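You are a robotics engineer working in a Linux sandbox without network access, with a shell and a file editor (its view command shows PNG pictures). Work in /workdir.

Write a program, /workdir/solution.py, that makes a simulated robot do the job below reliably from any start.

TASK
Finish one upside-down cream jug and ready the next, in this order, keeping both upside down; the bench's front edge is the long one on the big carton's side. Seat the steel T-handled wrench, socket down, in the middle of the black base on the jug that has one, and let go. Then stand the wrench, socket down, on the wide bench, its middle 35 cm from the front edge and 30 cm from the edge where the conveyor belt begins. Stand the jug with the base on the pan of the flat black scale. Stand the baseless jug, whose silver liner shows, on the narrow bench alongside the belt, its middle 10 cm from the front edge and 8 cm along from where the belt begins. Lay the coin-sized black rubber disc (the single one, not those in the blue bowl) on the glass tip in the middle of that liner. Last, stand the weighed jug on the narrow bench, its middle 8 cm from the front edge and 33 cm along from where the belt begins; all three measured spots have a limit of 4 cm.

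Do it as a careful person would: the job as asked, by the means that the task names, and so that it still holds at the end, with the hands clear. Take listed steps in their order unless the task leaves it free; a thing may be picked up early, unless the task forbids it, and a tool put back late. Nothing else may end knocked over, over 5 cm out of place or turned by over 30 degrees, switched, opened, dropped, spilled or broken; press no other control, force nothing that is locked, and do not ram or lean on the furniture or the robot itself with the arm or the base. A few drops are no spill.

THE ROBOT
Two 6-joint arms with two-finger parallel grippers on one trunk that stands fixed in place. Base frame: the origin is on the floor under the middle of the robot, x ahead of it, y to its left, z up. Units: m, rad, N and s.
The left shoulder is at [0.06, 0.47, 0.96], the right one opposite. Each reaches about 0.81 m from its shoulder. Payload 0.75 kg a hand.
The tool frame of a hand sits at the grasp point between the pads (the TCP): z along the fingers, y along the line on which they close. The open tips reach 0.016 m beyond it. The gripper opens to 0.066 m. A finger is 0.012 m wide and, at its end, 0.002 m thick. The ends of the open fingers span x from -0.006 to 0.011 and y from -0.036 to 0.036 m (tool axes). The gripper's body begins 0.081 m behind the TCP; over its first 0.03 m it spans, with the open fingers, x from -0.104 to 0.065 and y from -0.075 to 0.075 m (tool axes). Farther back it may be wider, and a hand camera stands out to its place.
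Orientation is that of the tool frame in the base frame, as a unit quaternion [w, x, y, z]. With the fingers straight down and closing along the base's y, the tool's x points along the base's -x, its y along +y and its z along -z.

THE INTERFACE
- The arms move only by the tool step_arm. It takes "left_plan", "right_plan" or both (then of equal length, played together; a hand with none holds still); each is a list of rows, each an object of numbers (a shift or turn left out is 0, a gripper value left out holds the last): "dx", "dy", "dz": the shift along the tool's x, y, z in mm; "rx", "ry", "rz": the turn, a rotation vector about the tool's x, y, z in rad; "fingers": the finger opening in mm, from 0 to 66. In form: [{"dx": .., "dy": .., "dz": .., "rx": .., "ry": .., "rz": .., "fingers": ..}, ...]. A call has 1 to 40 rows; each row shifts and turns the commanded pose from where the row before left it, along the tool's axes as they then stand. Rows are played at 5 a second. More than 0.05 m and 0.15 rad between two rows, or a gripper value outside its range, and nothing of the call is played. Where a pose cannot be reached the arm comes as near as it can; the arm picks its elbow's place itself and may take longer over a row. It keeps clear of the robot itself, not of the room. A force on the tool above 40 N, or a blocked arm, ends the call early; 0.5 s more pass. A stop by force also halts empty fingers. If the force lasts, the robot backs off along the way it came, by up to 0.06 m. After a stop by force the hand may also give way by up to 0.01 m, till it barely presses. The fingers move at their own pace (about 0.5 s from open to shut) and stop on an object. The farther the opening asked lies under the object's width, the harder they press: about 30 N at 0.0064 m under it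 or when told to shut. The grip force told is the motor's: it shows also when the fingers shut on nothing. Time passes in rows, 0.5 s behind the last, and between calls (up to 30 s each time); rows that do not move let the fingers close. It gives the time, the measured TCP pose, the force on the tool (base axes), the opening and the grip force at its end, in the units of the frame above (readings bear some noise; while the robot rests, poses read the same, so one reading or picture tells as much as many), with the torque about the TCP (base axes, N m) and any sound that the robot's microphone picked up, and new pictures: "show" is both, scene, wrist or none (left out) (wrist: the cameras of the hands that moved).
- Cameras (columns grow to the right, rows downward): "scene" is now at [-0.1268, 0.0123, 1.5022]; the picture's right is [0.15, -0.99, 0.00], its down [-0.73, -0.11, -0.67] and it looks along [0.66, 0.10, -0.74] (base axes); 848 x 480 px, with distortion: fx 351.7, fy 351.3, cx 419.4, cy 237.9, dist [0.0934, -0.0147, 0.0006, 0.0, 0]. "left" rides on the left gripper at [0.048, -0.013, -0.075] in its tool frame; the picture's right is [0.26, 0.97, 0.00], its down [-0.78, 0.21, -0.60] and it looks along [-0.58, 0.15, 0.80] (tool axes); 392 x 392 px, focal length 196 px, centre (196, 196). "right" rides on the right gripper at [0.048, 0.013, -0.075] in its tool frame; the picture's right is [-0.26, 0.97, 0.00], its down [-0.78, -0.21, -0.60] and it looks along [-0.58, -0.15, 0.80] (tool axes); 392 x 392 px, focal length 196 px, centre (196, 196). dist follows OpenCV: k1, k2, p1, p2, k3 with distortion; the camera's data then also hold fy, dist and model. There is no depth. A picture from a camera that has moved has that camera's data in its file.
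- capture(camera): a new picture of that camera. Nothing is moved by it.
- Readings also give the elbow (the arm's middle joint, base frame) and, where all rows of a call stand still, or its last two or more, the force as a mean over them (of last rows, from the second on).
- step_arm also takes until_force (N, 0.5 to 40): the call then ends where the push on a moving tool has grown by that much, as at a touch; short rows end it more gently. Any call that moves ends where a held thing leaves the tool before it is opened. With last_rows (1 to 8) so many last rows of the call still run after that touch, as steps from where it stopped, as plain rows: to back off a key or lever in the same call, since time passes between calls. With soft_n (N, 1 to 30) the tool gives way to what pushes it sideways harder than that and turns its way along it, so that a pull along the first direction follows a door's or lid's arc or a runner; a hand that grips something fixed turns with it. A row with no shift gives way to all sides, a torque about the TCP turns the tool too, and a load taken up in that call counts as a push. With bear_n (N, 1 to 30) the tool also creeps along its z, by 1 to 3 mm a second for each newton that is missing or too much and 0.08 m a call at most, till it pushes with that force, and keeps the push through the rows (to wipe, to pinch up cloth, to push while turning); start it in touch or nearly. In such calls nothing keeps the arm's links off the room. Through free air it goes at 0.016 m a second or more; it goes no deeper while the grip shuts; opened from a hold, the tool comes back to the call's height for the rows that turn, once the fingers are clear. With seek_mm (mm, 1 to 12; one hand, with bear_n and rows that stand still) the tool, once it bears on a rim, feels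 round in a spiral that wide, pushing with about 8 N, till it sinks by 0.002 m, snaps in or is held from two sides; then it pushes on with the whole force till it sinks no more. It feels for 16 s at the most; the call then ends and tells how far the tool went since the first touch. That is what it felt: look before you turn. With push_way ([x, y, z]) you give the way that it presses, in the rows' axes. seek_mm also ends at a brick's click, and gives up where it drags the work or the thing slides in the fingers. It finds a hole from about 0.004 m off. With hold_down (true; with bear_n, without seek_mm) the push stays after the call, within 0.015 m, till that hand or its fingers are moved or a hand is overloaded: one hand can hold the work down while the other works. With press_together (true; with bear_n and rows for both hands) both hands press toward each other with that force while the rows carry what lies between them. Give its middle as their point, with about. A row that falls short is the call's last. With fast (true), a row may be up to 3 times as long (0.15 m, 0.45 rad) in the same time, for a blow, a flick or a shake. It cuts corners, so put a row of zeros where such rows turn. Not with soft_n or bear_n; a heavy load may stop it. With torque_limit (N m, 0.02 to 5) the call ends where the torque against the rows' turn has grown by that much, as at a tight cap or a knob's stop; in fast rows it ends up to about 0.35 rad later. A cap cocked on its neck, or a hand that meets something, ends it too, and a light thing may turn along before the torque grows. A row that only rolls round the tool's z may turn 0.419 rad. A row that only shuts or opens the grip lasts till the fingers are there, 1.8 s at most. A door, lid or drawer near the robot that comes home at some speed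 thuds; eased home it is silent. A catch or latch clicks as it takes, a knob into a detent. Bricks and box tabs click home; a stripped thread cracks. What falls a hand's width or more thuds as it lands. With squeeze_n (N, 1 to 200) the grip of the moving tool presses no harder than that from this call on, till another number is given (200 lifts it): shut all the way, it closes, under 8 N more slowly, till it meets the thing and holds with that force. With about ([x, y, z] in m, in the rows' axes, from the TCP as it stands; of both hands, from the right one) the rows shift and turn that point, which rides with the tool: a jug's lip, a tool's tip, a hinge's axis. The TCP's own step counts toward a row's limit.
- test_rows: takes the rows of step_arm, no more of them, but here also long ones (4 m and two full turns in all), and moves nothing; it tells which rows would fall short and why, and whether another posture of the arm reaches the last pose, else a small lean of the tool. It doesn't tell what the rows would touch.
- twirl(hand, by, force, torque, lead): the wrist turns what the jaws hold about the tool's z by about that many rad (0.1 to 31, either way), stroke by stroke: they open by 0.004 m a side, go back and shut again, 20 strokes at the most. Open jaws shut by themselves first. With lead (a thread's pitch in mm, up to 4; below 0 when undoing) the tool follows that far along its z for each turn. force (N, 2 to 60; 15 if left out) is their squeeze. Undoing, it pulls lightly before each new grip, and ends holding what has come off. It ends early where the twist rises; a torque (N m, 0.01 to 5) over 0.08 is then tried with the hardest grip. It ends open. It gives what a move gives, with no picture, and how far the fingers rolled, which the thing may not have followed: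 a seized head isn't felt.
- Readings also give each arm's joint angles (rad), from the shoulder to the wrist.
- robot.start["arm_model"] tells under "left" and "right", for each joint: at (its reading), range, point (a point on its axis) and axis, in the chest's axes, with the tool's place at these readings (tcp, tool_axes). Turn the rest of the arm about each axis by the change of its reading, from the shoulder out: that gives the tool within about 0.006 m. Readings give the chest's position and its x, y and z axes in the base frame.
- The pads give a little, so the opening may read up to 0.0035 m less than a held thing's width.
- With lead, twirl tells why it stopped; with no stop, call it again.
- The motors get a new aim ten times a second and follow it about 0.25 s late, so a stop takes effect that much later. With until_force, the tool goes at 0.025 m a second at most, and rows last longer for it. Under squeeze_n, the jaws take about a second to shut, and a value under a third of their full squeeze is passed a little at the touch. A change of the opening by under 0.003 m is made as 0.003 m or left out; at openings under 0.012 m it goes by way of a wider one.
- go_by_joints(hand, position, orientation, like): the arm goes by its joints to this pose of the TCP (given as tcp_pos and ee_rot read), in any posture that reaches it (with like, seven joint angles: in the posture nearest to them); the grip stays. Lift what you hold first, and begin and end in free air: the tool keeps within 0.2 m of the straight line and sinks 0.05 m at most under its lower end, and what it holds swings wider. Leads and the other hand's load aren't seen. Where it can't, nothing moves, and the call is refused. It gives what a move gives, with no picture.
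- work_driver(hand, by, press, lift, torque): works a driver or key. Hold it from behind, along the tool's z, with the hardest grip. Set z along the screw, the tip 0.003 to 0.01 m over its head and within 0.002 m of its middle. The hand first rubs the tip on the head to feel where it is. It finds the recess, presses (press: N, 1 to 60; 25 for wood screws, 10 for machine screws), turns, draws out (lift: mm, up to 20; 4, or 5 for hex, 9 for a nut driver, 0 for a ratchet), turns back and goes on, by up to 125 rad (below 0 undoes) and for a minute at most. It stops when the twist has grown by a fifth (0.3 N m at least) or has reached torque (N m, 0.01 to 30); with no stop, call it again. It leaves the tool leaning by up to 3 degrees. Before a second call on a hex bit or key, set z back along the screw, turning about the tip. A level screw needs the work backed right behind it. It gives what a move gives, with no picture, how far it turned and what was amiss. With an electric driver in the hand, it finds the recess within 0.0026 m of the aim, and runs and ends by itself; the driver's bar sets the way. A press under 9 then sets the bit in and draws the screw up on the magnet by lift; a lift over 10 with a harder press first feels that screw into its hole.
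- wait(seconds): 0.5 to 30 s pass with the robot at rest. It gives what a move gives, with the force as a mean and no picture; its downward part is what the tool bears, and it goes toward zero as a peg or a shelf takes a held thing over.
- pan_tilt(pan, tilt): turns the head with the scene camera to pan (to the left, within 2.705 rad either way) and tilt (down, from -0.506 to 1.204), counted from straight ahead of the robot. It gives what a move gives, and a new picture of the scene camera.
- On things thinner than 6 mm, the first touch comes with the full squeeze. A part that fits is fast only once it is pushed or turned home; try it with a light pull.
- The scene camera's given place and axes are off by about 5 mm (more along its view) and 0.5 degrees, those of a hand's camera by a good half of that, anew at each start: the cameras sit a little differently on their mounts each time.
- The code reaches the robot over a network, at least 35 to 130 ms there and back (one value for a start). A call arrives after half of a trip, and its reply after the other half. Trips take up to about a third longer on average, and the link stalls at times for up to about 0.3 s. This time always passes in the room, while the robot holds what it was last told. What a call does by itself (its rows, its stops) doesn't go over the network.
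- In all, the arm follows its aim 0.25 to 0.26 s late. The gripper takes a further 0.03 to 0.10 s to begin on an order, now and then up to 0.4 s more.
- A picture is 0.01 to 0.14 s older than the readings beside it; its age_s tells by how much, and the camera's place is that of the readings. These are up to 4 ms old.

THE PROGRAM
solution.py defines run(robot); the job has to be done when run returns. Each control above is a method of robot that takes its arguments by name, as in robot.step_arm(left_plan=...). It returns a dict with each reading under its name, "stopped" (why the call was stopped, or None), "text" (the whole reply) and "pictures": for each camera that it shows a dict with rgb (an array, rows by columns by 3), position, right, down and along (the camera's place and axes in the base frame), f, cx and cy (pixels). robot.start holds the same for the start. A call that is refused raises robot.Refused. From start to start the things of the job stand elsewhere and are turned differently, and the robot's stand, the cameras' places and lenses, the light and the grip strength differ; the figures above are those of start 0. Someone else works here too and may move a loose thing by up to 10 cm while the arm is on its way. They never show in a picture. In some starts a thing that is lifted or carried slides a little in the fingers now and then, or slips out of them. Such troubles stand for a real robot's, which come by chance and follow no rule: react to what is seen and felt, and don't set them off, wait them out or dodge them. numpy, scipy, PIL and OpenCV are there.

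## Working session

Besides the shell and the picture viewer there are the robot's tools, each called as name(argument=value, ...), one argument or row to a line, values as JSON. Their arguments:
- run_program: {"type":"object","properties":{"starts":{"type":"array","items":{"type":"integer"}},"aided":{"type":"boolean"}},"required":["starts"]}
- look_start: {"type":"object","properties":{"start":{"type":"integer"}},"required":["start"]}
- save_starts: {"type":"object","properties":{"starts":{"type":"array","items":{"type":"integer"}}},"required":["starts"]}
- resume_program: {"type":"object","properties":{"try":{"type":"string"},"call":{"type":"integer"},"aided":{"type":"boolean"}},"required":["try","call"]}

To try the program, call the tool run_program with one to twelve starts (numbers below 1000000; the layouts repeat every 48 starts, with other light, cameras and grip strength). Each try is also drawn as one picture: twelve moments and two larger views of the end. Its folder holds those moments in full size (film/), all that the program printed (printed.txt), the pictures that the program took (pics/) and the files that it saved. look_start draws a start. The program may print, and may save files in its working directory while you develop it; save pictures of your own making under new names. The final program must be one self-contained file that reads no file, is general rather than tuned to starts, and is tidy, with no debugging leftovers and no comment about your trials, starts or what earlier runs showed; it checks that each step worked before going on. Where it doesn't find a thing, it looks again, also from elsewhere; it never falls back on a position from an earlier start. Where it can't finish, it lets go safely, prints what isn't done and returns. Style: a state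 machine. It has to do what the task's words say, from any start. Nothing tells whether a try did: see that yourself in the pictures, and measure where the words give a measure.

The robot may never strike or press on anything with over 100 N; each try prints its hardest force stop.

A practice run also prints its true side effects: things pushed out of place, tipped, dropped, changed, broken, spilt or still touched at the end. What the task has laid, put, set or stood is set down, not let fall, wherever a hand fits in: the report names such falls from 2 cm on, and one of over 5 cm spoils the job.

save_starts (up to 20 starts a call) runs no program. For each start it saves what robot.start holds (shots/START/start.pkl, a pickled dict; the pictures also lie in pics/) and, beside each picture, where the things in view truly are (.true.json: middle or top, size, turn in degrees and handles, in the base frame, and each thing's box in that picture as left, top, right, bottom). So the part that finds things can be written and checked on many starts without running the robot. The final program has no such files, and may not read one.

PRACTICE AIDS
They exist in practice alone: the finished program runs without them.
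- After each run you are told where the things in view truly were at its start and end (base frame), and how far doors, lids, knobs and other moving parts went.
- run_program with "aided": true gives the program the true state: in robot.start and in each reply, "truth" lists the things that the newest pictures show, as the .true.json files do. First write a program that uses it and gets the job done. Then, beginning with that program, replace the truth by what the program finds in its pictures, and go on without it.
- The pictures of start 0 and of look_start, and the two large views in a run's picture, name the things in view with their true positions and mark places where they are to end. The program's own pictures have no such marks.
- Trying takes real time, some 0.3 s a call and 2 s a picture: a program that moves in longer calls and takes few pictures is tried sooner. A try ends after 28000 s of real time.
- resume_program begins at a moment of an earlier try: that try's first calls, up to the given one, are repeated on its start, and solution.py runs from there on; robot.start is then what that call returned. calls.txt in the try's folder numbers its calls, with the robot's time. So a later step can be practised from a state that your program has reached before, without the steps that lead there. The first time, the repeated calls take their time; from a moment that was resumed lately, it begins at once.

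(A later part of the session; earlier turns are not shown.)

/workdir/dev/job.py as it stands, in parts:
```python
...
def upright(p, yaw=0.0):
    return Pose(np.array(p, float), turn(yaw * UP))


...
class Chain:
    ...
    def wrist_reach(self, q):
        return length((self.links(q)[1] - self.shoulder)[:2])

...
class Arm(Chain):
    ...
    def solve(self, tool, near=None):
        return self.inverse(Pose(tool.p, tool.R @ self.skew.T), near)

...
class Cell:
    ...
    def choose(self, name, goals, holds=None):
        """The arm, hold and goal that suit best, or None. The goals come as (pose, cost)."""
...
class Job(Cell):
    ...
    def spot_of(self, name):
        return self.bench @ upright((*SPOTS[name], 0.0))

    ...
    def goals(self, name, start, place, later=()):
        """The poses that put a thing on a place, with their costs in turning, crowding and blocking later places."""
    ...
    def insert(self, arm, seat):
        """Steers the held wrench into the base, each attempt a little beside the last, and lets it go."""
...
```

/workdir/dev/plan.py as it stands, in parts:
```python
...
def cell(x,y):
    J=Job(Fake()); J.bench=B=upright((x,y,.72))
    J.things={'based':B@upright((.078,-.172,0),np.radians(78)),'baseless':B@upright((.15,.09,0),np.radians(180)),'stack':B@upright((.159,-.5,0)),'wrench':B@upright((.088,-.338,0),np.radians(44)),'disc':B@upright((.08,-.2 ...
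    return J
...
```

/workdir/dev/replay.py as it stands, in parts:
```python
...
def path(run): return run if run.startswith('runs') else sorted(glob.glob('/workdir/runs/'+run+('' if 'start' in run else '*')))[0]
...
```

```bash
cd /workdir && cat > /tmp/rt.py <<'E'
import sys; sys.path.insert(0,'/workdir/dev')
from plan import *
for x,y in [(.25,0),(.3,0),(.3,.1),(.35,0),(.35,.05)]:
    print(x,y)
    for du,dv in ((-.04,0),(.0,-.04),(.04,0),(.06,-.02),(.08,0),(.1,-.04)):
        out=[]
        for yaw in (0,30,60,90,120,150):
            J=cell(x,y); J.things['wrench']=J.bench@upright((.35+du,.3+dv,0),np.radians(yaw))
            c=J.choose('wrench',J.goals('wrench',J.things['wrench'],J.spot_of('wrench')))
            if not c: out.append('none'); continue
            arm,h,g=c; q=arm.solve(J.things['wrench']@h.tool)
            out.append('%s %.3f'%('top ' if h.play>1 else 'side',arm.wrist_reach(q)))
        print('  ',du,dv,' | '.join(out))
E
./py /tmp/rt.py
```

```text
0.25 0
   -0.04 0 top  0.467 | top  0.488 | top  0.519 | top  0.511 | top  0.481 | top  0.465
   0.0 -0.04 top  0.519 | top  0.527 | side 0.415 | side 0.389 | top  0.511 | top  0.515
   0.04 0 top  0.517 | side 0.442 | side 0.413 | side 0.413 | side 0.448 | top  0.516
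   0.06 -0.02 side 0.466 | side 0.464 | side 0.439 | side 0.438 | side 0.475 | side 0.507
   0.08 0 side 0.485 | side 0.482 | side 0.452 | side 0.452 | side 0.484 | side 0.487
   0.1 -0.04 side 0.507 | side 0.507 | side 0.483 | side 0.482 | side 0.498 | side 0.525
0.3 0
   -0.04 0 top  0.489 | top  0.518 | side 0.385 | side 0.384 | top  0.512 | top  0.487
   0.0 -0.04 side 0.508 | side 0.458 | side 0.464 | side 0.435 | side 0.454 | top  0.536
   0.04 0 side 0.495 | side 0.492 | side 0.461 | side 0.461 | side 0.493 | side 0.496
   0.06 -0.02 side 0.516 | side 0.494 | side 0.486 | side 0.486 | side 0.498 | side 0.523
   0.08 0 side 0.535 | side 0.511 | side 0.500 | side 0.500 | side 0.508 | side 0.531
   0.1 -0.04 none | side 0.509 | side 0.527 | side 0.524 | side 0.511 | none
0.3 0.1
   -0.04 0 top  0.464 | top  0.504 | top  0.526 | side 0.367 | top  0.518 | top  0.495
   0.0 -0.04 top  0.510 | side 0.451 | side 0.460 | side 0.410 | side 0.413 | top  0.515
   0.04 0 side 0.506 | side 0.470 | side 0.444 | side 0.447 | side 0.458 | side 0.478
   0.06 -0.02 side 0.523 | side 0.489 | side 0.466 | side 0.468 | side 0.483 | side 0.480
   0.08 0 none | side 0.510 | side 0.484 | side 0.487 | side 0.497 | side 0.493
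   0.1 -0.04 none | side 0.492 | side 0.508 | side 0.510 | side 0.509 | side 0.525
0.35 0
   -0.04 0 side 0.465 | side 0.462 | side 0.432 | side 0.432 | side 0.466 | side 0.470
   0.0 -0.04 side 0.507 | side 0.507 | side 0.506 | side 0.482 | side 0.498 | none
   0.04 0 none | side 0.503 | side 0.510 | side 0.510 | side 0.501 | none
   0.06 -0.02 none | side 0.514 | side 0.524 | side 0.524 | side 0.514 | none
   0.08 0 none | side 0.524 | none | none | side 0.527 | none
   0.1 -0.04 none | none | none | none | none | none
0.35 0.05
   -0.04 0 top  0.522 | side 0.461 | side 0.421 | side 0.422 | side 0.445 | top  0.526
   0.0 -0.04 side 0.505 | side 0.480 | side 0.509 | side 0.469 | side 0.477 | none
   0.04 0 none | side 0.498 | side 0.500 | side 0.501 | side 0.502 | side 0.519
   0.06 -0.02 none | side 0.505 | side 0.516 | side 0.524 | side 0.511 | none
   0.08 0 none | side 0.523 | side 0.525 | side 0.534 | side 0.517 | none
   0.1 -0.04 none | none | none | none | none | none
```

run_program(
  starts=[61,50,56,55,108,51,106,63,53,48,57,70],
  aided=true,
)

```text
start 61: the program ran to its end; ended at 504 s after 257 calls; force stops 0; side effects: none; picture: runs/040_start61/film.png
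truly, at the start (base frame, m): socket wrench middle [0.338, -0.338, 0.756], turned -136.0 degrees; jug base middle [0.328, -0.172, 0.96], turned 78.0 degrees; end bench top [0.68, 0.75, 0.72], turned -90.0 degrees; based vacuum jug middle [0.333, -0.148, 0.841], turned 78.0 degrees; kitchen scale pan top [0.5, -0.232, 0.738], turned 0.0 degrees; baseless vacuum jug middle [0.384, 0.075, 0.841], turned 178.0 degrees; rubber tip guard middle [0.33, -0.26, 0.724], turned -90.0 degrees; glass tip of the liner top [0.409, 0.074, 0.943], turned 58.0 degrees; jug base middle [0.409, -0.5, 0.896], turned -52.0 degrees; jug base middle [0.41, -0.5, 0.878], turned 80.0 degrees; jug base middle [0.41, -0.5, 0.86], turned -171.0 degrees; jug base middle [0.409, -0.5, 0.842], turned 35.0 degrees; jug base middle [0.411, -0.5, 0.824], turned 156.0 degrees; jug base middle [0.41, -0.5, 0.806], turned 62.0 degrees; jug base middle [0.41, -0.5, 0.788], turned -36.0 degrees; jug base middle [0.409, -0.5, 0.77], turned 9.0 degrees
truly, at the end (base frame, m): socket wrench middle [0.617, 0.272, 0.756], turned -175.0 degrees; jug base middle [0.324, -0.339, 0.96], turned 64.0 degrees; end bench top [0.68, 0.75, 0.72], turned -90.0 degrees; based vacuum jug middle [0.334, -0.317, 0.841], turned 64.0 degrees; kitchen scale pan top [0.5, -0.232, 0.738], turned 0.0 degrees; baseless vacuum jug middle [0.336, -0.087, 0.841], turned -176.0 degrees; rubber tip guard middle [0.361, -0.085, 0.948], turned -60.0 degrees; glass tip of the liner top [0.361, -0.085, 0.943], turned 64.0 degrees; jug base middle [0.409, -0.5, 0.896], turned -52.0 degrees; jug base middle [0.41, -0.5, 0.878], turned 80.0 degrees; jug base middle [0.41, -0.5, 0.86], turned -171.0 degrees; jug base middle [0.409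, -0.5, 0.842], turned 35.0 degrees; jug base middle [0.411, -0.5, 0.824], turned 156.0 degrees; jug base middle [0.41, -0.5, 0.806], turned 62.0 degrees; jug base middle [0.41, -0.5, 0.788], turned -36.0 degrees; jug base middle [0.326, -0.622, 0.77], turned 108.0 degrees
truly, parts that move: jug lid turns from 0 (shut) to 70 (open) degrees: 0 at the start, 0 to 0 on the way, 0 at the end; kitchen scale tare button slides from 0 (shut) to 2 (open) mm: -0 at the start, -0 to -0 on the way, -0 at the end; jug lid turns from 0 (shut) to 70 (open) degrees: 0 at the start, 0 to 0 on the way, 0 at the end; jug lid turns from 0 (shut) to 70 (open) degrees: 0 at the start, 0 to 0 on the way, 0 at the end; mains switch turns from 0 (shut) to 90 (open) degrees: 90 at the start, 90 to 90 on the way, 90 at the end; start button slides from 0 (shut) to 4 (open) mm: -0 at the start, -0 to -0 on the way, -0 at the end; stop button slides from 0 (shut) to 4 (open) mm: -0 at the start, -0 to -0 on the way, -0 at the end; speed dial turns from -110 (shut) to 110 (open) degrees: 0 at the start, 0 to 0 on the way, 0 at the end
Trouble while standing the weighed jug on the narrow bench: the right arm was stopped: stopped in row 5 (right hand): the held thing left the tool; the commanded pose is now the measured one.
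The job is done.
calls 257 clock 504.2

start 50: the program ran to its end; ended at 487 s after 267 calls; force stops 168, the hardest at 40 N; side effects: wrench tipped; picture: runs/040_start50/film.png
truly, at the start (base frame, m): socket wrench middle [0.438, -0.288, 0.756], turned -136.0 degrees; jug base middle [0.428, -0.122, 0.96], turned 78.0 degrees; end bench top [0.78, 0.8, 0.72], turned -90.0 degrees; based vacuum jug middle [0.433, -0.098, 0.841], turned 78.0 degrees; baseless vacuum jug middle [0.56, 0.133, 0.841], turned -1.0 degrees; rubber tip guard middle [0.43, -0.21, 0.724], turned -90.0 degrees; glass tip of the liner top [0.535, 0.134, 0.943], turned -121.0 degrees; jug lid middle [0.429, -0.119, 0.729], turned to 0.0 degrees (shut 0.0, open 70.0)
truly, at the end (base frame, m): socket wrench middle [0.751, 0.152, 0.755], turned -12.0 degrees; jug base middle [0.428, -0.122, 0.96], turned 79.0 degrees; end bench top [0.78, 0.8, 0.72], turned -90.0 degrees; based vacuum jug middle [0.433, -0.098, 0.841], turned 79.0 degrees; baseless vacuum jug middle [0.58, 0.121, 0.841], turned -21.0 degrees; rubber tip guard middle [0.43, -0.21, 0.724], turned -90.0 degrees; glass tip of the liner top [0.557, 0.13, 0.943], turned -141.0 degrees; jug base middle [0.509, -0.45, 0.896], turned -52.0 degrees; jug base middle [0.511, -0.45, 0.878], turned 80.0 degrees; jug base middle [0.51, -0.45, 0.86], turned -171.0 degrees; jug base middle [0.509, -0.45, 0.842], turned 35.0 degrees; jug base middle [0.511, -0.45, 0.824], turned 156.0 degrees; jug base middle [0.426, -0.572, 0.77], turned 108.0 degrees; jug base middle [0.51, -0.45, 0.806], turned 62.0 degrees; jug base middle [0.426, -0.572, 0.752], turned 62.0 degrees; jug base middle [0.51, -0.45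, 0.788], turned -36.0 degrees
truly, parts that move: jug lid turns from 0 (shut) to 70 (open) degrees: 0 at the start, 0 to 0 on the way, 0 at the end; kitchen scale tare button slides from 0 (shut) to 2 (open) mm: -0 at the start, -0 to -0 on the way, -0 at the end; mains switch turns from 0 (shut) to 90 (open) degrees: 90 at the start, 90 to 90 on the way, 90 at the end; start button slides from 0 (shut) to 4 (open) mm: -0 at the start, -0 to -0 on the way, -0 at the end; stop button slides from 0 (shut) to 4 (open) mm: -0 at the start, -0 to -0 on the way, -0 at the end; speed dial turns from -110 (shut) to 110 (open) degrees: 0 at the start, 0 to 0 on the way, 0 at the end; emergency stop knob slides from 0 (shut) to 8 (open) mm: 0 at the start, 0 to 0 on the way, 0 at the end
anding the wrench on the wide bench: a hand is not free.
Trouble while standing the wrench on the wide bench: a hand is not free.
Trouble while standing the wrench on the wide bench: a hand is not free.
Trouble while standing the wrench on the wide bench: a hand is not free.
Trouble while standing the wrench on the wide bench: a hand is not free.
Trouble while standing the wrench on the wide bench: a hand is not free.
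Not done: standing the wrench on the wide bench; standing the jug with the base on the scale; standing the baseless jug on the narrow bench; laying the disc on the glass tip; standing the weighed jug on the narrow bench; making sure that all still stands.
calls 267 clock 486.6

start 56: the program ran to its end; ended at 525 s after 263 calls; force stops 0; side effects: none; picture: runs/040_start56/film.png
truly, at the start (base frame, m): socket wrench middle [0.388, -0.338, 0.756], turned -136.0 degrees; jug base middle [0.378, -0.172, 0.96], turned 78.0 degrees; end bench top [0.73, 0.75, 0.72], turned -90.0 degrees; based vacuum jug middle [0.383, -0.148, 0.841], turned 78.0 degrees; kitchen scale pan top [0.55, -0.232, 0.738], turned 0.0 degrees; baseless vacuum jug middle [0.425, 0.087, 0.841], turned -168.0 degrees; rubber tip guard middle [0.38, -0.26, 0.724], turned -90.0 degrees; glass tip of the liner top [0.449, 0.092, 0.943], turned 72.0 degrees; jug base middle [0.459, -0.5, 0.896], turned -52.0 degrees; jug base middle [0.461, -0.5, 0.878], turned 80.0 degrees; jug base middle [0.461, -0.5, 0.86], turned -171.0 degrees; jug base middle [0.46, -0.5, 0.842], turned 35.0 degrees; jug base middle [0.461, -0.5, 0.824], turned 156.0 degrees; jug base middle [0.46, -0.5, 0.806], turned 62.0 degrees; jug lid middle [0.379, -0.169, 0.729], turned to 0.0 degrees (shut 0.0, open 70.0); jug base middle [0.4, 0.28, 0.734], turned -90.0 degrees
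truly, at the end (base frame, m): socket wrench middle [0.667, 0.309, 0.756], turned -109.0 degrees; jug base middle [0.374, -0.334, 0.96], turned 59.0 degrees; end bench top [0.73, 0.75, 0.72], turned -90.0 degrees; based vacuum jug middle [0.386, -0.313, 0.841], turned 59.0 degrees; kitchen scale pan top [0.55, -0.232, 0.738], turned 0.0 degrees; baseless vacuum jug middle [0.384, -0.072, 0.841], turned 178.0 degrees; rubber tip guard middle [0.409, -0.074, 0.948], turned -109.0 degrees; glass tip of the liner top [0.409, -0.073, 0.943], turned 58.0 degrees; jug base middle [0.459, -0.5, 0.896], turned -52.0 degrees; jug base middle [0.461, -0.5, 0.878], turned 80.0 degrees; jug base middle [0.461, -0.5, 0.86], turned -171.0 degrees; jug base middle [0.46, -0.5, 0.842], turned 35.0 degrees; jug base middle [0.461, -0.5, 0.824], turned 156.0 degrees; jug base middle [0.46, -0.5, 0.806], turned 62.0 degrees; jug base middle [0.376, -0.621, 0.77], turned 108.0 degrees; jug base middle [0.46, -0.5, 0.788], turned -36.0 degrees
truly, parts that move: jug lid turns from 0 (shut) to 70 (open) degrees: 0 at the start, 0 to 0 on the way, 0 at the end; kitchen scale tare button slides from 0 (shut) to 2 (open) mm: -0 at the start, -0 to -0 on the way, -0 at the end; jug lid turns from 0 (shut) to 70 (open) degrees: 0 at the start, 0 to 0 on the way, 0 at the end; jug lid turns from 0 (shut) to 70 (open) degrees: 0 at the start, 0 to 0 on the way, 0 at the end; stop button slides from 0 (shut) to 4 (open) mm: -0 at the start, -0 to -0 on the way, -0 at the end; start button slides from 0 (shut) to 4 (open) mm: -0 at the start, -0 to -0 on the way, -0 at the end; speed dial turns from -110 (shut) to 110 (open) degrees: 0 at the start, 0 to 0 on the way, 0 at the end; mains switch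 turns from 0 (shut) to 90 (open) degrees: 90 at the start, 90 to 90 on the way, 90 at the end
Trouble while standing the weighed jug on the narrow bench: the right arm was stopped: stopped in row 6 (right hand): the held thing left the tool; the commanded pose is now the measured one.
Trouble while standing the weighed jug on the narrow bench: the right arm was stopped: stopped in row 5 (right hand): the held thing left the tool; the commanded pose is now the measured one.
The job is done.
calls 263 clock 524.7

start 55: the program ran to its end; ended at 715 s after 312 calls; force stops 3, the hardest at 52 N; side effects: wrench tipped; picture: runs/040_start55/film.png
truly, at the start (base frame, m): socket wrench middle [0.388, -0.338, 0.756], turned -136.0 degrees; jug base middle [0.378, -0.172, 0.96], turned 78.0 degrees; end bench top [0.73, 0.75, 0.72], turned -90.0 degrees; based vacuum jug middle [0.383, -0.148, 0.841], turned 78.0 degrees; baseless vacuum jug middle [0.445, 0.074, 0.841], turned 180.0 degrees; rubber tip guard middle [0.38, -0.26, 0.724], turned -90.0 degrees; glass tip of the liner top [0.47, 0.074, 0.943], turned 60.0 degrees; jug base middle [0.459, -0.5, 0.896], turned -52.0 degrees; jug base middle [0.46, -0.5, 0.878], turned 80.0 degrees; jug lid middle [0.379, -0.169, 0.729], turned to 0.0 degrees (shut 0.0, open 70.0)
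truly, at the end (base frame, m): socket wrench middle [0.685, 0.381, 0.755], turned 93.0 degrees; jug base middle [0.378, -0.173, 0.96], turned 80.0 degrees; end bench top [0.73, 0.75, 0.72], turned -90.0 degrees; based vacuum jug middle [0.382, -0.149, 0.841], turned 80.0 degrees; baseless vacuum jug middle [0.445, 0.074, 0.841], turned 180.0 degrees; rubber tip guard middle [0.38, -0.26, 0.724], turned -90.0 degrees; glass tip of the liner top [0.47, 0.074, 0.943], turned 60.0 degrees; jug base middle [0.464, -0.545, 0.899], turned -48.0 degrees; jug base middle [0.464, -0.543, 0.881], turned 88.0 degrees; jug base middle [0.468, -0.54, 0.862], turned -167.0 degrees; jug base middle [0.474, -0.543, 0.845], turned 45.0 degrees; jug base middle [0.479, -0.544, 0.828], turned 165.0 degrees; jug base middle [0.355, -0.61, 0.77], turned 130.0 degrees; jug base middle [0.484, -0.549, 0.81], turned 69.0 degrees; jug base middle [0.353, -0.608, 0.752], turned 77.0 degrees; jug base middle [0.483, -0.546, 0.792], turned -28.0 degrees
truly, parts that move: jug lid turns from 0 (shut) to 70 (open) degrees: 0 at the start, 0 to 0 on the way, 0 at the end; kitchen scale tare button slides from 0 (shut) to 2 (open) mm: -0 at the start, -0 to -0 on the way, -0 at the end; jug lid turns from 0 (shut) to 70 (open) degrees: 0 at the start, 0 to 0 on the way, 0 at the end; jug lid turns from 0 (shut) to 70 (open) degrees: 0 at the start, 0 to 0 on the way, 0 at the end; mains switch turns from 0 (shut) to 90 (open) degrees: 90 at the start, 90 to 90 on the way, 90 at the end; start button slides from 0 (shut) to 4 (open) mm: -0 at the start, -0 to -0 on the way, -0 at the end; stop button slides from 0 (shut) to 4 (open) mm: -0 at the start, -0 to -0 on the way, -0 at the end; speed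 dial turns from -110 (shut) to 110 (open) degrees: 0 at the start, 0 to 0 on the way, 0 at the end
nding the wrench on the wide bench: the right arm fell short.
Trouble while standing the wrench on the wide bench: the fingers did not shut on the wrench as they should.
Trouble while standing the wrench on the wide bench: the wrench is not to be found.
Trouble while standing the wrench on the wide bench: the wrench is not to be found.
Trouble while standing the wrench on the wide bench: the wrench is not to be found.
Not done: standing the wrench on the wide bench; standing the jug with the base on the scale; standing the baseless jug on the narrow bench; laying the disc on the glass tip; standing the weighed jug on the narrow bench; making sure that all still stands.
calls 312 clock 715.5

start 108: the program ran to its end; ended at 466 s after 237 calls; force stops 1, the hardest at 40 N; side effects: none; picture: runs/040_start108/film.png
truly, at the start (base frame, m): socket wrench middle [0.438, -0.338, 0.756], turned -136.0 degrees; jug base middle [0.428, -0.172, 0.96], turned 78.0 degrees; end bench top [0.78, 0.75, 0.72], turned -90.0 degrees; based vacuum jug middle [0.433, -0.148, 0.841], turned 78.0 degrees; baseless vacuum jug middle [0.492, 0.097, 0.841], turned -4.0 degrees; rubber tip guard middle [0.43, -0.26, 0.724], turned -90.0 degrees; glass tip of the liner top [0.467, 0.099, 0.943], turned -124.0 degrees; jug base middle [0.509, -0.5, 0.896], turned -52.0 degrees; jug base middle [0.51, -0.5, 0.878], turned 80.0 degrees; jug base middle [0.51, -0.5, 0.86], turned -171.0 degrees; jug base middle [0.509, -0.5, 0.842], turned 35.0 degrees; jug lid middle [0.429, -0.169, 0.729], turned to 0.0 degrees (shut 0.0, open 70.0); jug base middle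 [0.511, -0.5, 0.824], turned 156.0 degrees; jug base middle [0.45, 0.28, 0.734], turned -90.0 degrees; jug base middle [0.51, -0.5, 0.806], turned 62.0 degrees
truly, at the end (base frame, m): socket wrench middle [0.71, 0.296, 0.756], turned -91.0 degrees; jug base middle [0.417, -0.337, 0.96], turned 65.0 degrees; end bench top [0.78, 0.75, 0.72], turned -90.0 degrees; based vacuum jug middle [0.428, -0.315, 0.841], turned 65.0 degrees; kitchen scale pan top [0.6, -0.232, 0.738], turned 0.0 degrees; baseless vacuum jug middle [0.453, -0.079, 0.841], turned -2.0 degrees; rubber tip guard middle [0.429, -0.078, 0.948], turned -84.0 degrees; glass tip of the liner top [0.429, -0.079, 0.943], turned -122.0 degrees; jug base middle [0.509, -0.5, 0.896], turned -52.0 degrees; jug base middle [0.51, -0.5, 0.878], turned 80.0 degrees; jug base middle [0.51, -0.5, 0.86], turned -171.0 degrees; jug base middle [0.509, -0.5, 0.842], turned 35.0 degrees; jug base middle [0.511, -0.5, 0.824], turned 156.0 degrees; jug base middle [0.51, -0.5, 0.806], turned 62.0 degrees; jug base middle [0.426, -0.622, 0.77], turned 108.0 degrees; jug base middle [0.51, -0.5, 0.788], turned -36.0 degrees
truly, parts that move: jug lid turns from 0 (shut) to 70 (open) degrees: 0 at the start, 0 to 0 on the way, 0 at the end; kitchen scale tare button slides from 0 (shut) to 2 (open) mm: -0 at the start, -0 to -0 on the way, -0 at the end; jug lid turns from 0 (shut) to 70 (open) degrees: 0 at the start, 0 to 0 on the way, 0 at the end; jug lid turns from 0 (shut) to 70 (open) degrees: 0 at the start, 0 to 0 on the way, 0 at the end; mains switch turns from 0 (shut) to 90 (open) degrees: 90 at the start, 90 to 90 on the way, 90 at the end; start button slides from 0 (shut) to 4 (open) mm: -0 at the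 start, -0 to -0 on the way, -0 at the end; stop button slides from 0 (shut) to 4 (open) mm: -0 at the start, -0 to -0 on the way, -0 at the end; speed dial turns from -110 (shut) to 110 (open) degrees: 0 at the start, 0 to 0 on the way, 0 at the end
The job is done.
calls 237 clock 466.1

start 51: the program ran to its end; ended at 559 s after 283 calls; force stops 0; side effects: none; picture: runs/040_start51/film.png
truly, at the start (base frame, m): socket wrench middle [0.438, -0.288, 0.756], turned -136.0 degrees; jug base middle [0.428, -0.122, 0.96], turned 78.0 degrees; end bench top [0.78, 0.8, 0.72], turned -90.0 degrees; based vacuum jug middle [0.433, -0.098, 0.841], turned 78.0 degrees; baseless vacuum jug middle [0.549, 0.148, 0.841], turned -4.0 degrees; rubber tip guard middle [0.43, -0.21, 0.724], turned -90.0 degrees; glass tip of the liner top [0.524, 0.15, 0.943], turned -124.0 degrees; jug base middle [0.509, -0.45, 0.896], turned -52.0 degrees; jug base middle [0.511, -0.45, 0.878], turned 80.0 degrees; jug lid middle [0.429, -0.119, 0.729], turned to 0.0 degrees (shut 0.0, open 70.0); jug base middle [0.511, -0.45, 0.86], turned -171.0 degrees; jug base middle [0.51, -0.45, 0.842], turned 35.0 degrees
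truly, at the end (base frame, m): socket wrench middle [0.708, 0.353, 0.756], turned -130.0 degrees; jug base middle [0.431, -0.297, 0.96], turned 77.0 degrees; end bench top [0.78, 0.8, 0.72], turned -90.0 degrees; based vacuum jug middle [0.436, -0.273, 0.841], turned 77.0 degrees; kitchen scale pan top [0.6, -0.182, 0.738], turned 0.0 degrees; baseless vacuum jug middle [0.469, -0.028, 0.841], turned 12.0 degrees; rubber tip guard middle [0.446, -0.034, 0.947], turned -134.0 degrees; glass tip of the liner top [0.445, -0.033, 0.943], turned -108.0 degrees; jug base middle [0.509, -0.45, 0.896], turned -52.0 degrees; jug base middle [0.511, -0.45, 0.878], turned 80.0 degrees; jug base middle [0.511, -0.45, 0.86], turned -171.0 degrees; jug base middle [0.51, -0.45, 0.842], turned 35.0 degrees; jug base middle [0.511, -0.45, 0.824], turned 156.0 degrees; jug base middle [0.426, -0.571, 0.77], turned 108.0 degrees; jug base middle [0.51, -0.45, 0.806], turned 62.0 degrees; jug base middle [0.426, -0.572, 0.752], turned 62.0 degrees
truly, parts that move: jug lid turns from 0 (shut) to 70 (open) degrees: 0 at the start, 0 to 0 on the way, 0 at the end; kitchen scale tare button slides from 0 (shut) to 2 (open) mm: -0 at the start, -0 to -0 on the way, -0 at the end; mains switch turns from 0 (shut) to 90 (open) degrees: 90 at the start, 90 to 90 on the way, 90 at the end; start button slides from 0 (shut) to 4 (open) mm: -0 at the start, -0 to -0 on the way, -0 at the end; stop button slides from 0 (shut) to 4 (open) mm: -0 at the start, -0 to -0 on the way, -0 at the end; speed dial turns from -110 (shut) to 110 (open) degrees: 0 at the start, 0 to 0 on the way, 0 at the end; jug lid turns from 0 (shut) to 70 (open) degrees: 0 at the start, 0 to 0 on the way, 0 at the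 end; jug lid turns from 0 (shut) to 70 (open) degrees: 0 at the start, 0 to 0 on the way, 0 at the end
Trouble while laying the disc on the glass tip: the right arm was stopped: stopped in row 5 (right hand): the held thing left the tool; the commanded pose is now the measured one.
Trouble while standing the weighed jug on the narrow bench: the right arm was stopped: stopped in row 30 (right hand): the held thing left the tool; the commanded pose is now the measured one.
The job is done.
calls 283 clock 558.9

start 106: the program ran to its end; ended at 521 s after 272 calls; force stops 0; side effects: none; picture: runs/040_start106/film.png
truly, at the start (base frame, m): socket wrench middle [0.338, -0.338, 0.756], turned -136.0 degrees; jug base middle [0.328, -0.172, 0.96], turned 78.0 degrees; based vacuum jug middle [0.333, -0.148, 0.841], turned 78.0 degrees; baseless vacuum jug middle [0.449, 0.103, 0.841], turned -4.0 degrees; rubber tip guard middle [0.33, -0.26, 0.724], turned -90.0 degrees; glass tip of the liner top [0.424, 0.105, 0.943], turned -124.0 degrees; jug lid middle [0.329, -0.169, 0.729], turned to 0.0 degrees (shut 0.0, open 70.0); jug base middle [0.409, -0.5, 0.896], turned -52.0 degrees; jug base middle [0.411, -0.5, 0.878], turned 80.0 degrees; jug base middle [0.411, -0.5, 0.86], turned -171.0 degrees; jug base middle [0.41, -0.5, 0.842], turned 35.0 degrees; kitchen scale middle [0.5, -0.25, 0.729], turned 0.0 degrees
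truly, at the end (base frame, m): socket wrench middle [0.606, 0.315, 0.756], turned -132.0 degrees; jug base middle [0.332, -0.341, 0.96], turned 69.0 degrees; end bench top [0.68, 0.75, 0.72], turned -90.0 degrees; based vacuum jug middle [0.341, -0.317, 0.841], turned 69.0 degrees; kitchen scale pan top [0.5, -0.232, 0.738], turned 0.0 degrees; baseless vacuum jug middle [0.358, -0.08, 0.841], turned -6.0 degrees; rubber tip guard middle [0.333, -0.077, 0.948], turned -80.0 degrees; glass tip of the liner top [0.333, -0.077, 0.943], turned -126.0 degrees; jug base middle [0.409, -0.5, 0.896], turned -52.0 degrees; jug base middle [0.411, -0.5, 0.878], turned 80.0 degrees; jug base middle [0.411, -0.5, 0.86], turned -171.0 degrees; jug base middle [0.41, -0.5, 0.842], turned 35.0 degrees; jug base middle [0.411, -0.5, 0.824], turned 156.0 degrees; jug base middle [0.41, -0.5, 0.806], turned 62.0 degrees; jug base middle [0.41, -0.5, 0.788], turned -36.0 degrees; jug base middle [0.326, -0.621, 0.77], turned 108.0 degrees
truly, parts that move: jug lid turns from 0 (shut) to 70 (open) degrees: 0 at the start, 0 to 0 on the way, 0 at the end; kitchen scale tare button slides from 0 (shut) to 2 (open) mm: -0 at the start, -0 to -0 on the way, -0 at the end; mains switch turns from 0 (shut) to 90 (open) degrees: 90 at the start, 90 to 90 on the way, 90 at the end; start button slides from 0 (shut) to 4 (open) mm: -0 at the start, -0 to -0 on the way, -0 at the end; stop button slides from 0 (shut) to 4 (open) mm: -0 at the start, -0 to -0 on the way, -0 at the end; speed dial turns from -110 (shut) to 110 (open) degrees: 0 at the start, 0 to 0 on the way, 0 at the end; emergency stop knob slides from 0 (shut) to 8 (open) mm: 0 at the start, 0 to 0 on the way, 0 at the end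; jug lid turns from 0 (shut) to 70 (open) degrees: 0 at the start, 0 to 0 on the way, 0 at the end
The job is done.
calls 272 clock 520.6

start 63: the program ran to its end; ended at 499 s after 284 calls; force stops 0; side effects: none; picture: runs/040_start63/film.png
truly, at the start (base frame, m): socket wrench middle [0.388, -0.238, 0.756], turned -136.0 degrees; jug base middle [0.378, -0.072, 0.96], turned 78.0 degrees; based vacuum jug middle [0.383, -0.048, 0.841], turned 78.0 degrees; baseless vacuum jug middle [0.479, 0.183, 0.841], turned -11.0 degrees; rubber tip guard middle [0.38, -0.16, 0.724], turned -90.0 degrees; glass tip of the liner top [0.455, 0.188, 0.943], turned -131.0 degrees; jug base middle [0.459, -0.4, 0.896], turned -52.0 degrees; jug lid middle [0.379, -0.069, 0.729], turned to 0.0 degrees (shut 0.0, open 70.0); jug base middle [0.461, -0.4, 0.878], turned 80.0 degrees; jug base middle [0.461, -0.4, 0.86], turned -171.0 degrees; jug base middle [0.46, -0.4, 0.842], turned 35.0 degrees
truly, at the end (base frame, m): socket wrench middle [0.667, 0.385, 0.756], turned -168.0 degrees; jug base middle [0.38, -0.245, 0.96], turned 84.0 degrees; end bench top [0.73, 0.85, 0.72], turned -90.0 degrees; based vacuum jug middle [0.383, -0.22, 0.841], turned 84.0 degrees; kitchen scale pan top [0.55, -0.132, 0.738], turned 0.0 degrees; baseless vacuum jug middle [0.42, 0.014, 0.841], turned -5.0 degrees; rubber tip guard middle [0.395, 0.016, 0.948], turned -105.0 degrees; glass tip of the liner top [0.395, 0.016, 0.943], turned -125.0 degrees; jug base middle [0.459, -0.4, 0.896], turned -52.0 degrees; jug base middle [0.461, -0.4, 0.878], turned 80.0 degrees; jug base middle [0.461, -0.4, 0.86], turned -171.0 degrees; jug base middle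 [0.46, -0.4, 0.842], turned 35.0 degrees; jug base middle [0.376, -0.521, 0.77], turned 108.0 degrees; jug base middle [0.461, -0.4, 0.824], turned 156.0 degrees; jug base middle [0.384, -0.82, 0.914], turned 148.0 degrees; jug base middle [0.384, -0.82, 0.896], turned 165.0 degrees
truly, parts that move: jug lid turns from 0 (shut) to 70 (open) degrees: 0 at the start, 0 to 0 on the way, 0 at the end; kitchen scale tare button slides from 0 (shut) to 2 (open) mm: -0 at the start, -0 to -0 on the way, -0 at the end; mains switch turns from 0 (shut) to 90 (open) degrees: 90 at the start, 90 to 90 on the way, 90 at the end; start button slides from 0 (shut) to 4 (open) mm: -0 at the start, -0 to -0 on the way, -0 at the end; stop button slides from 0 (shut) to 4 (open) mm: -0 at the start, -0 to -0 on the way, -0 at the end; speed dial turns from -110 (shut) to 110 (open) degrees: 0 at the start, 0 to 0 on the way, 0 at the end; jug lid turns from 0 (shut) to 70 (open) degrees: 0 at the start, 0 to 0 on the way, 0 at the end; jug lid turns from 0 (shut) to 70 (open) degrees: 0 at the start, 0 to 0 on the way, 0 at the end
The job is done.
calls 284 clock 498.7

start 53: the program ran to its end; ended at 469 s after 242 calls; force stops 0; side effects: none; picture: runs/040_start53/film.png
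truly, at the start (base frame, m): socket wrench middle [0.338, -0.288, 0.756], turned -136.0 degrees; jug base middle [0.328, -0.122, 0.96], turned 78.0 degrees; based vacuum jug middle [0.333, -0.098, 0.841], turned 78.0 degrees; kitchen scale pan top [0.5, -0.182, 0.738], turned 0.0 degrees; baseless vacuum jug middle [0.411, 0.114, 0.841], turned 178.0 degrees; rubber tip guard middle [0.33, -0.21, 0.724], turned -90.0 degrees; glass tip of the liner top [0.436, 0.113, 0.943], turned 58.0 degrees; jug base middle [0.409, -0.45, 0.896], turned -52.0 degrees; jug base middle [0.411, -0.45, 0.878], turned 80.0 degrees; jug base middle [0.411, -0.45, 0.86], turned -171.0 degrees; jug lid middle [0.329, -0.119, 0.729], turned to 0.0 degrees (shut 0.0, open 70.0); jug base middle [0.41, -0.45, 0.842], turned 35.0 degrees; jug lid middle [0.433, 0.113, 0.729], turned to 0.0 degrees (shut 0.0, open 70.0); jug base middle [0.411, -0.45, 0.824], turned 156.0 degrees
truly, at the end (base frame, m): socket wrench middle [0.618, 0.348, 0.756], turned -102.0 degrees; jug base middle [0.333, -0.292, 0.96], turned 74.0 degrees; end bench top [0.68, 0.8, 0.72], turned -90.0 degrees; based vacuum jug middle [0.34, -0.268, 0.841], turned 74.0 degrees; kitchen scale pan top [0.5, -0.182, 0.738], turned 0.0 degrees; baseless vacuum jug middle [0.335, -0.038, 0.841], turned -167.0 degrees; rubber tip guard middle [0.359, -0.033, 0.948], turned -111.0 degrees; glass tip of the liner top [0.359, -0.033, 0.943], turned 73.0 degrees; jug base middle [0.409, -0.45, 0.896], turned -52.0 degrees; jug base middle [0.411, -0.45, 0.878], turned 80.0 degrees; jug base middle [0.411, -0.45, 0.86], turned -171.0 degrees; jug base middle [0.41, -0.45, 0.842], turned 35.0 degrees; jug base middle [0.411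, -0.45, 0.824], turned 156.0 degrees; jug base middle [0.41, -0.45, 0.806], turned 62.0 degrees; jug base middle [0.326, -0.571, 0.77], turned 108.0 degrees; jug base middle [0.41, -0.45, 0.788], turned -36.0 degrees
truly, parts that move: jug lid turns from 0 (shut) to 70 (open) degrees: 0 at the start, 0 to 0 on the way, 0 at the end; jug lid turns from 0 (shut) to 70 (open) degrees: 0 at the start, 0 to 0 on the way, 0 at the end; jug lid turns from 0 (shut) to 70 (open) degrees: 0 at the start, 0 to 0 on the way, 0 at the end; kitchen scale tare button slides from 0 (shut) to 2 (open) mm: -0 at the start, -0 to -0 on the way, -0 at the end; mains switch turns from 0 (shut) to 90 (open) degrees: 90 at the start, 90 to 90 on the way, 90 at the end; start button slides from 0 (shut) to 4 (open) mm: -0 at the start, -0 to -0 on the way, -0 at the end; stop button slides from 0 (shut) to 4 (open) mm: -0 at the start, -0 to -0 on the way, -0 at the end; speed dial turns from -110 (shut) to 110 (open) degrees: 0 at the start, 0 to 0 on the way, 0 at the end
The job is done.
calls 242 clock 469.2

start 48: the program ran to its end; ended at 489 s after 259 calls; force stops 0; side effects: none; picture: runs/040_start48/film.png
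truly, at the start (base frame, m): socket wrench middle [0.438, -0.288, 0.756], turned -136.0 degrees; jug base middle [0.428, -0.122, 0.96], turned 78.0 degrees; end bench top [0.78, 0.8, 0.72], turned -90.0 degrees; based vacuum jug middle [0.433, -0.098, 0.841], turned 78.0 degrees; baseless vacuum jug middle [0.464, 0.149, 0.841], turned -173.0 degrees; rubber tip guard middle [0.43, -0.21, 0.724], turned -90.0 degrees; glass tip of the liner top [0.489, 0.152, 0.943], turned 67.0 degrees; jug base middle [0.509, -0.45, 0.896], turned -52.0 degrees; jug base middle [0.511, -0.45, 0.878], turned 80.0 degrees; jug base middle [0.511, -0.45, 0.86], turned -171.0 degrees; jug lid middle [0.429, -0.119, 0.729], turned to 0.0 degrees (shut 0.0, open 70.0); jug base middle [0.51, -0.45, 0.842], turned 35.0 degrees; jug base middle [0.511, -0.45, 0.824], turned 156.0 degrees
truly, at the end (base frame, m): socket wrench middle [0.709, 0.341, 0.756], turned -91.0 degrees; jug base middle [0.425, -0.276, 0.96], turned 70.0 degrees; end bench top [0.78, 0.8, 0.72], turned -90.0 degrees; based vacuum jug middle [0.434, -0.252, 0.841], turned 70.0 degrees; kitchen scale pan top [0.6, -0.182, 0.738], turned 0.0 degrees; baseless vacuum jug middle [0.442, -0.031, 0.841], turned -160.0 degrees; rubber tip guard middle [0.466, -0.022, 0.948], turned -144.0 degrees; glass tip of the liner top [0.466, -0.022, 0.943], turned 80.0 degrees; jug base middle [0.509, -0.45, 0.896], turned -52.0 degrees; jug base middle [0.511, -0.45, 0.878], turned 80.0 degrees; jug base middle [0.511, -0.45, 0.86], turned -171.0 degrees; jug base middle [0.51, -0.45, 0.842], turned 35.0 degrees; jug base middle [0.511, -0.45, 0.824], turned 156.0 degrees; jug base middle [0.426, -0.571, 0.77], turned 108.0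 degrees; jug base middle [0.51, -0.45, 0.806], turned 62.0 degrees; jug base middle [0.426, -0.572, 0.752], turned 62.0 degrees
truly, parts that move: jug lid turns from 0 (shut) to 70 (open) degrees: 0 at the start, 0 to 0 on the way, 0 at the end; kitchen scale tare button slides from 0 (shut) to 2 (open) mm: -0 at the start, -0 to -0 on the way, -0 at the end; jug lid turns from 0 (shut) to 70 (open) degrees: 0 at the start, 0 to 0 on the way, 0 at the end; jug lid turns from 0 (shut) to 70 (open) degrees: 0 at the start, 0 to 0 on the way, 0 at the end; mains switch turns from 0 (shut) to 90 (open) degrees: 90 at the start, 90 to 90 on the way, 90 at the end; stop button slides from 0 (shut) to 4 (open) mm: -0 at the start, -0 to -0 on the way, -0 at the end; start button slides from 0 (shut) to 4 (open) mm: -0 at the start, -0 to -0 on the way, -0 at the end; jug lid turns from 0 (shut) to 70 (open) degrees: 0 at the start, 0 to 0 on the way, 0 at the end
The job is done.
calls 259 clock 489.4

start 57: the program ran to its end; ended at 454 s after 238 calls; force stops 0; side effects: none; picture: runs/040_start57/film.png
truly, at the start (base frame, m): socket wrench middle [0.388, -0.288, 0.756], turned -136.0 degrees; jug base middle [0.378, -0.122, 0.96], turned 78.0 degrees; based vacuum jug middle [0.383, -0.098, 0.841], turned 78.0 degrees; baseless vacuum jug middle [0.499, 0.135, 0.841], turned -14.0 degrees; rubber tip guard middle [0.38, -0.21, 0.724], turned -90.0 degrees; glass tip of the liner top [0.475, 0.141, 0.943], turned -134.0 degrees; jug base middle [0.459, -0.45, 0.896], turned -52.0 degrees; jug base middle [0.461, -0.45, 0.878], turned 80.0 degrees; jug base middle [0.46, -0.45, 0.86], turned -171.0 degrees; jug base middle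 [0.459, -0.45, 0.842], turned 35.0 degrees; jug lid middle [0.379, -0.119, 0.729], turned to 0.0 degrees (shut 0.0, open 70.0); jug base middle [0.461, -0.45, 0.824], turned 156.0 degrees; jug base middle [0.46, -0.45, 0.806], turned 62.0 degrees
truly, at the end (base frame, m): socket wrench middle [0.657, 0.338, 0.756], turned -173.0 degrees; jug base middle [0.38, -0.287, 0.96], turned 78.0 degrees; end bench top [0.73, 0.8, 0.72], turned -90.0 degrees; based vacuum jug middle [0.385, -0.263, 0.841], turned 78.0 degrees; kitchen scale pan top [0.55, -0.182, 0.738], turned 0.0 degrees; baseless vacuum jug middle [0.406, -0.026, 0.841], turned -11.0 degrees; rubber tip guard middle [0.382, -0.022, 0.948], turned -104.0 degrees; glass tip of the liner top [0.382, -0.021, 0.943], turned -131.0 degrees; jug base middle [0.459, -0.45, 0.896], turned -52.0 degrees; jug base middle [0.461, -0.45, 0.878], turned 80.0 degrees; jug base middle [0.46, -0.45, 0.86], turned -171.0 degrees; jug base middle [0.459, -0.45, 0.842], turned 35.0 degrees; jug base middle [0.461, -0.45, 0.824], turned 156.0 degrees; jug base middle [0.376, -0.572, 0.77], turned 108.0 degrees; jug base middle [0.46, -0.45, 0.806], turned 62.0 degrees; jug base middle [0.46, -0.45, 0.788], turned -36.0 degrees
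truly, parts that move: jug lid turns from 0 (shut) to 70 (open) degrees: 0 at the start, 0 to 0 on the way, 0 at the end; kitchen scale tare button slides from 0 (shut) to 2 (open) mm: -0 at the start, -0 to -0 on the way, -0 at the end; mains switch turns from 0 (shut) to 90 (open) degrees: 90 at the start, 90 to 90 on the way, 90 at the end; speed dial turns from -110 (shut) to 110 (open) degrees: 0 at the start, 0 to 0 on the way, 0 at the end; jug lid turns from 0 (shut) to 70 (open) degrees: 0 at the start, 0 to 0 on the way, 0 at the end; jug lid turns from 0 (shut) to 70 (open) degrees: 0 at the start, 0 to 0 on the way, 0 at the end; jug lid turns from 0 (shut) to 70 (open) degrees: 0 at the start, 0 to 0 on the way, 0 at the end; jug lid turns from 0 (shut) to 70 (open) degrees: 0 at the start, 0 to 0 on the way, 0 at the end
The job is done.
calls 238 clock 454.2

start 70: the program ran to its end; ended at 481 s after 245 calls; force stops 0; side effects: none; picture: runs/040_start70/film.png
truly, at the start (base frame, m): socket wrench middle [0.388, -0.338, 0.756], turned -136.0 degrees; jug base middle [0.378, -0.172, 0.96], turned 78.0 degrees; end bench top [0.73, 0.75, 0.72], turned -90.0 degrees; based vacuum jug middle [0.383, -0.148, 0.841], turned 78.0 degrees; baseless vacuum jug middle [0.462, 0.097, 0.841], turned -175.0 degrees; rubber tip guard middle [0.38, -0.26, 0.724], turned -90.0 degrees; glass tip of the liner top [0.487, 0.099, 0.943], turned 65.0 degrees; jug base middle [0.459, -0.5, 0.896], turned -52.0 degrees; jug lid middle [0.379, -0.169, 0.729], turned to 0.0 degrees (shut 0.0, open 70.0); jug base middle [0.46, -0.5, 0.878], turned 80.0 degrees; jug base middle [0.46, -0.5, 0.86], turned -171.0 degrees; jug base middle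 [0.459, -0.5, 0.842], turned 35.0 degrees; jug lid middle [0.484, 0.099, 0.729], turned to 0.0 degrees (shut 0.0, open 70.0)
truly, at the end (base frame, m): socket wrench middle [0.649, 0.302, 0.756], turned -135.0 degrees; jug base middle [0.382, -0.344, 0.96], turned 75.0 degrees; end bench top [0.73, 0.75, 0.72], turned -90.0 degrees; based vacuum jug middle [0.388, -0.32, 0.841], turned 75.0 degrees; kitchen scale pan top [0.55, -0.232, 0.738], turned 0.0 degrees; baseless vacuum jug middle [0.389, -0.093, 0.841], turned -160.0 degrees; rubber tip guard middle [0.412, -0.084, 0.948], turned -85.0 degrees; glass tip of the liner top [0.412, -0.084, 0.943], turned 80.0 degrees; jug base middle [0.459, -0.5, 0.896], turned -52.0 degrees; jug base middle [0.46, -0.5, 0.878], turned 80.0 degrees; jug base middle [0.46, -0.5, 0.86], turned -171.0 degrees; jug base middle [0.459, -0.5, 0.842], turned 35.0 degrees; jug base middle [0.461, -0.5, 0.824], turned 156.0 degrees; jug base middle [0.46, -0.5, 0.806], turned 62.0 degrees; jug base middle [0.46, -0.5, 0.788], turned -36.0 degrees; jug base middle [0.376, -0.622, 0.77], turned 108.0 degrees
truly, parts that move: jug lid turns from 0 (shut) to 70 (open) degrees: 0 at the start, 0 to 0 on the way, 0 at the end; jug lid turns from 0 (shut) to 70 (open) degrees: 0 at the start, 0 to 0 on the way, 0 at the end; jug lid turns from 0 (shut) to 70 (open) degrees: 0 at the start, 0 to 0 on the way, 0 at the end; kitchen scale tare button slides from 0 (shut) to 2 (open) mm: -0 at the start, -0 to -0 on the way, -0 at the end; mains switch turns from 0 (shut) to 90 (open) degrees: 90 at the start, 90 to 90 on the way, 90 at the end; start button slides from 0 (shut) to 4 (open) mm: -0 at the start, -0 to -0 on the way, -0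 at the end; stop button slides from 0 (shut) to 4 (open) mm: -0 at the start, -0 to -0 on the way, -0 at the end; speed dial turns from -110 (shut) to 110 (open) degrees: 0 at the start, 0 to 0 on the way, 0 at the end
The job is done.
calls 245 clock 481.0
```

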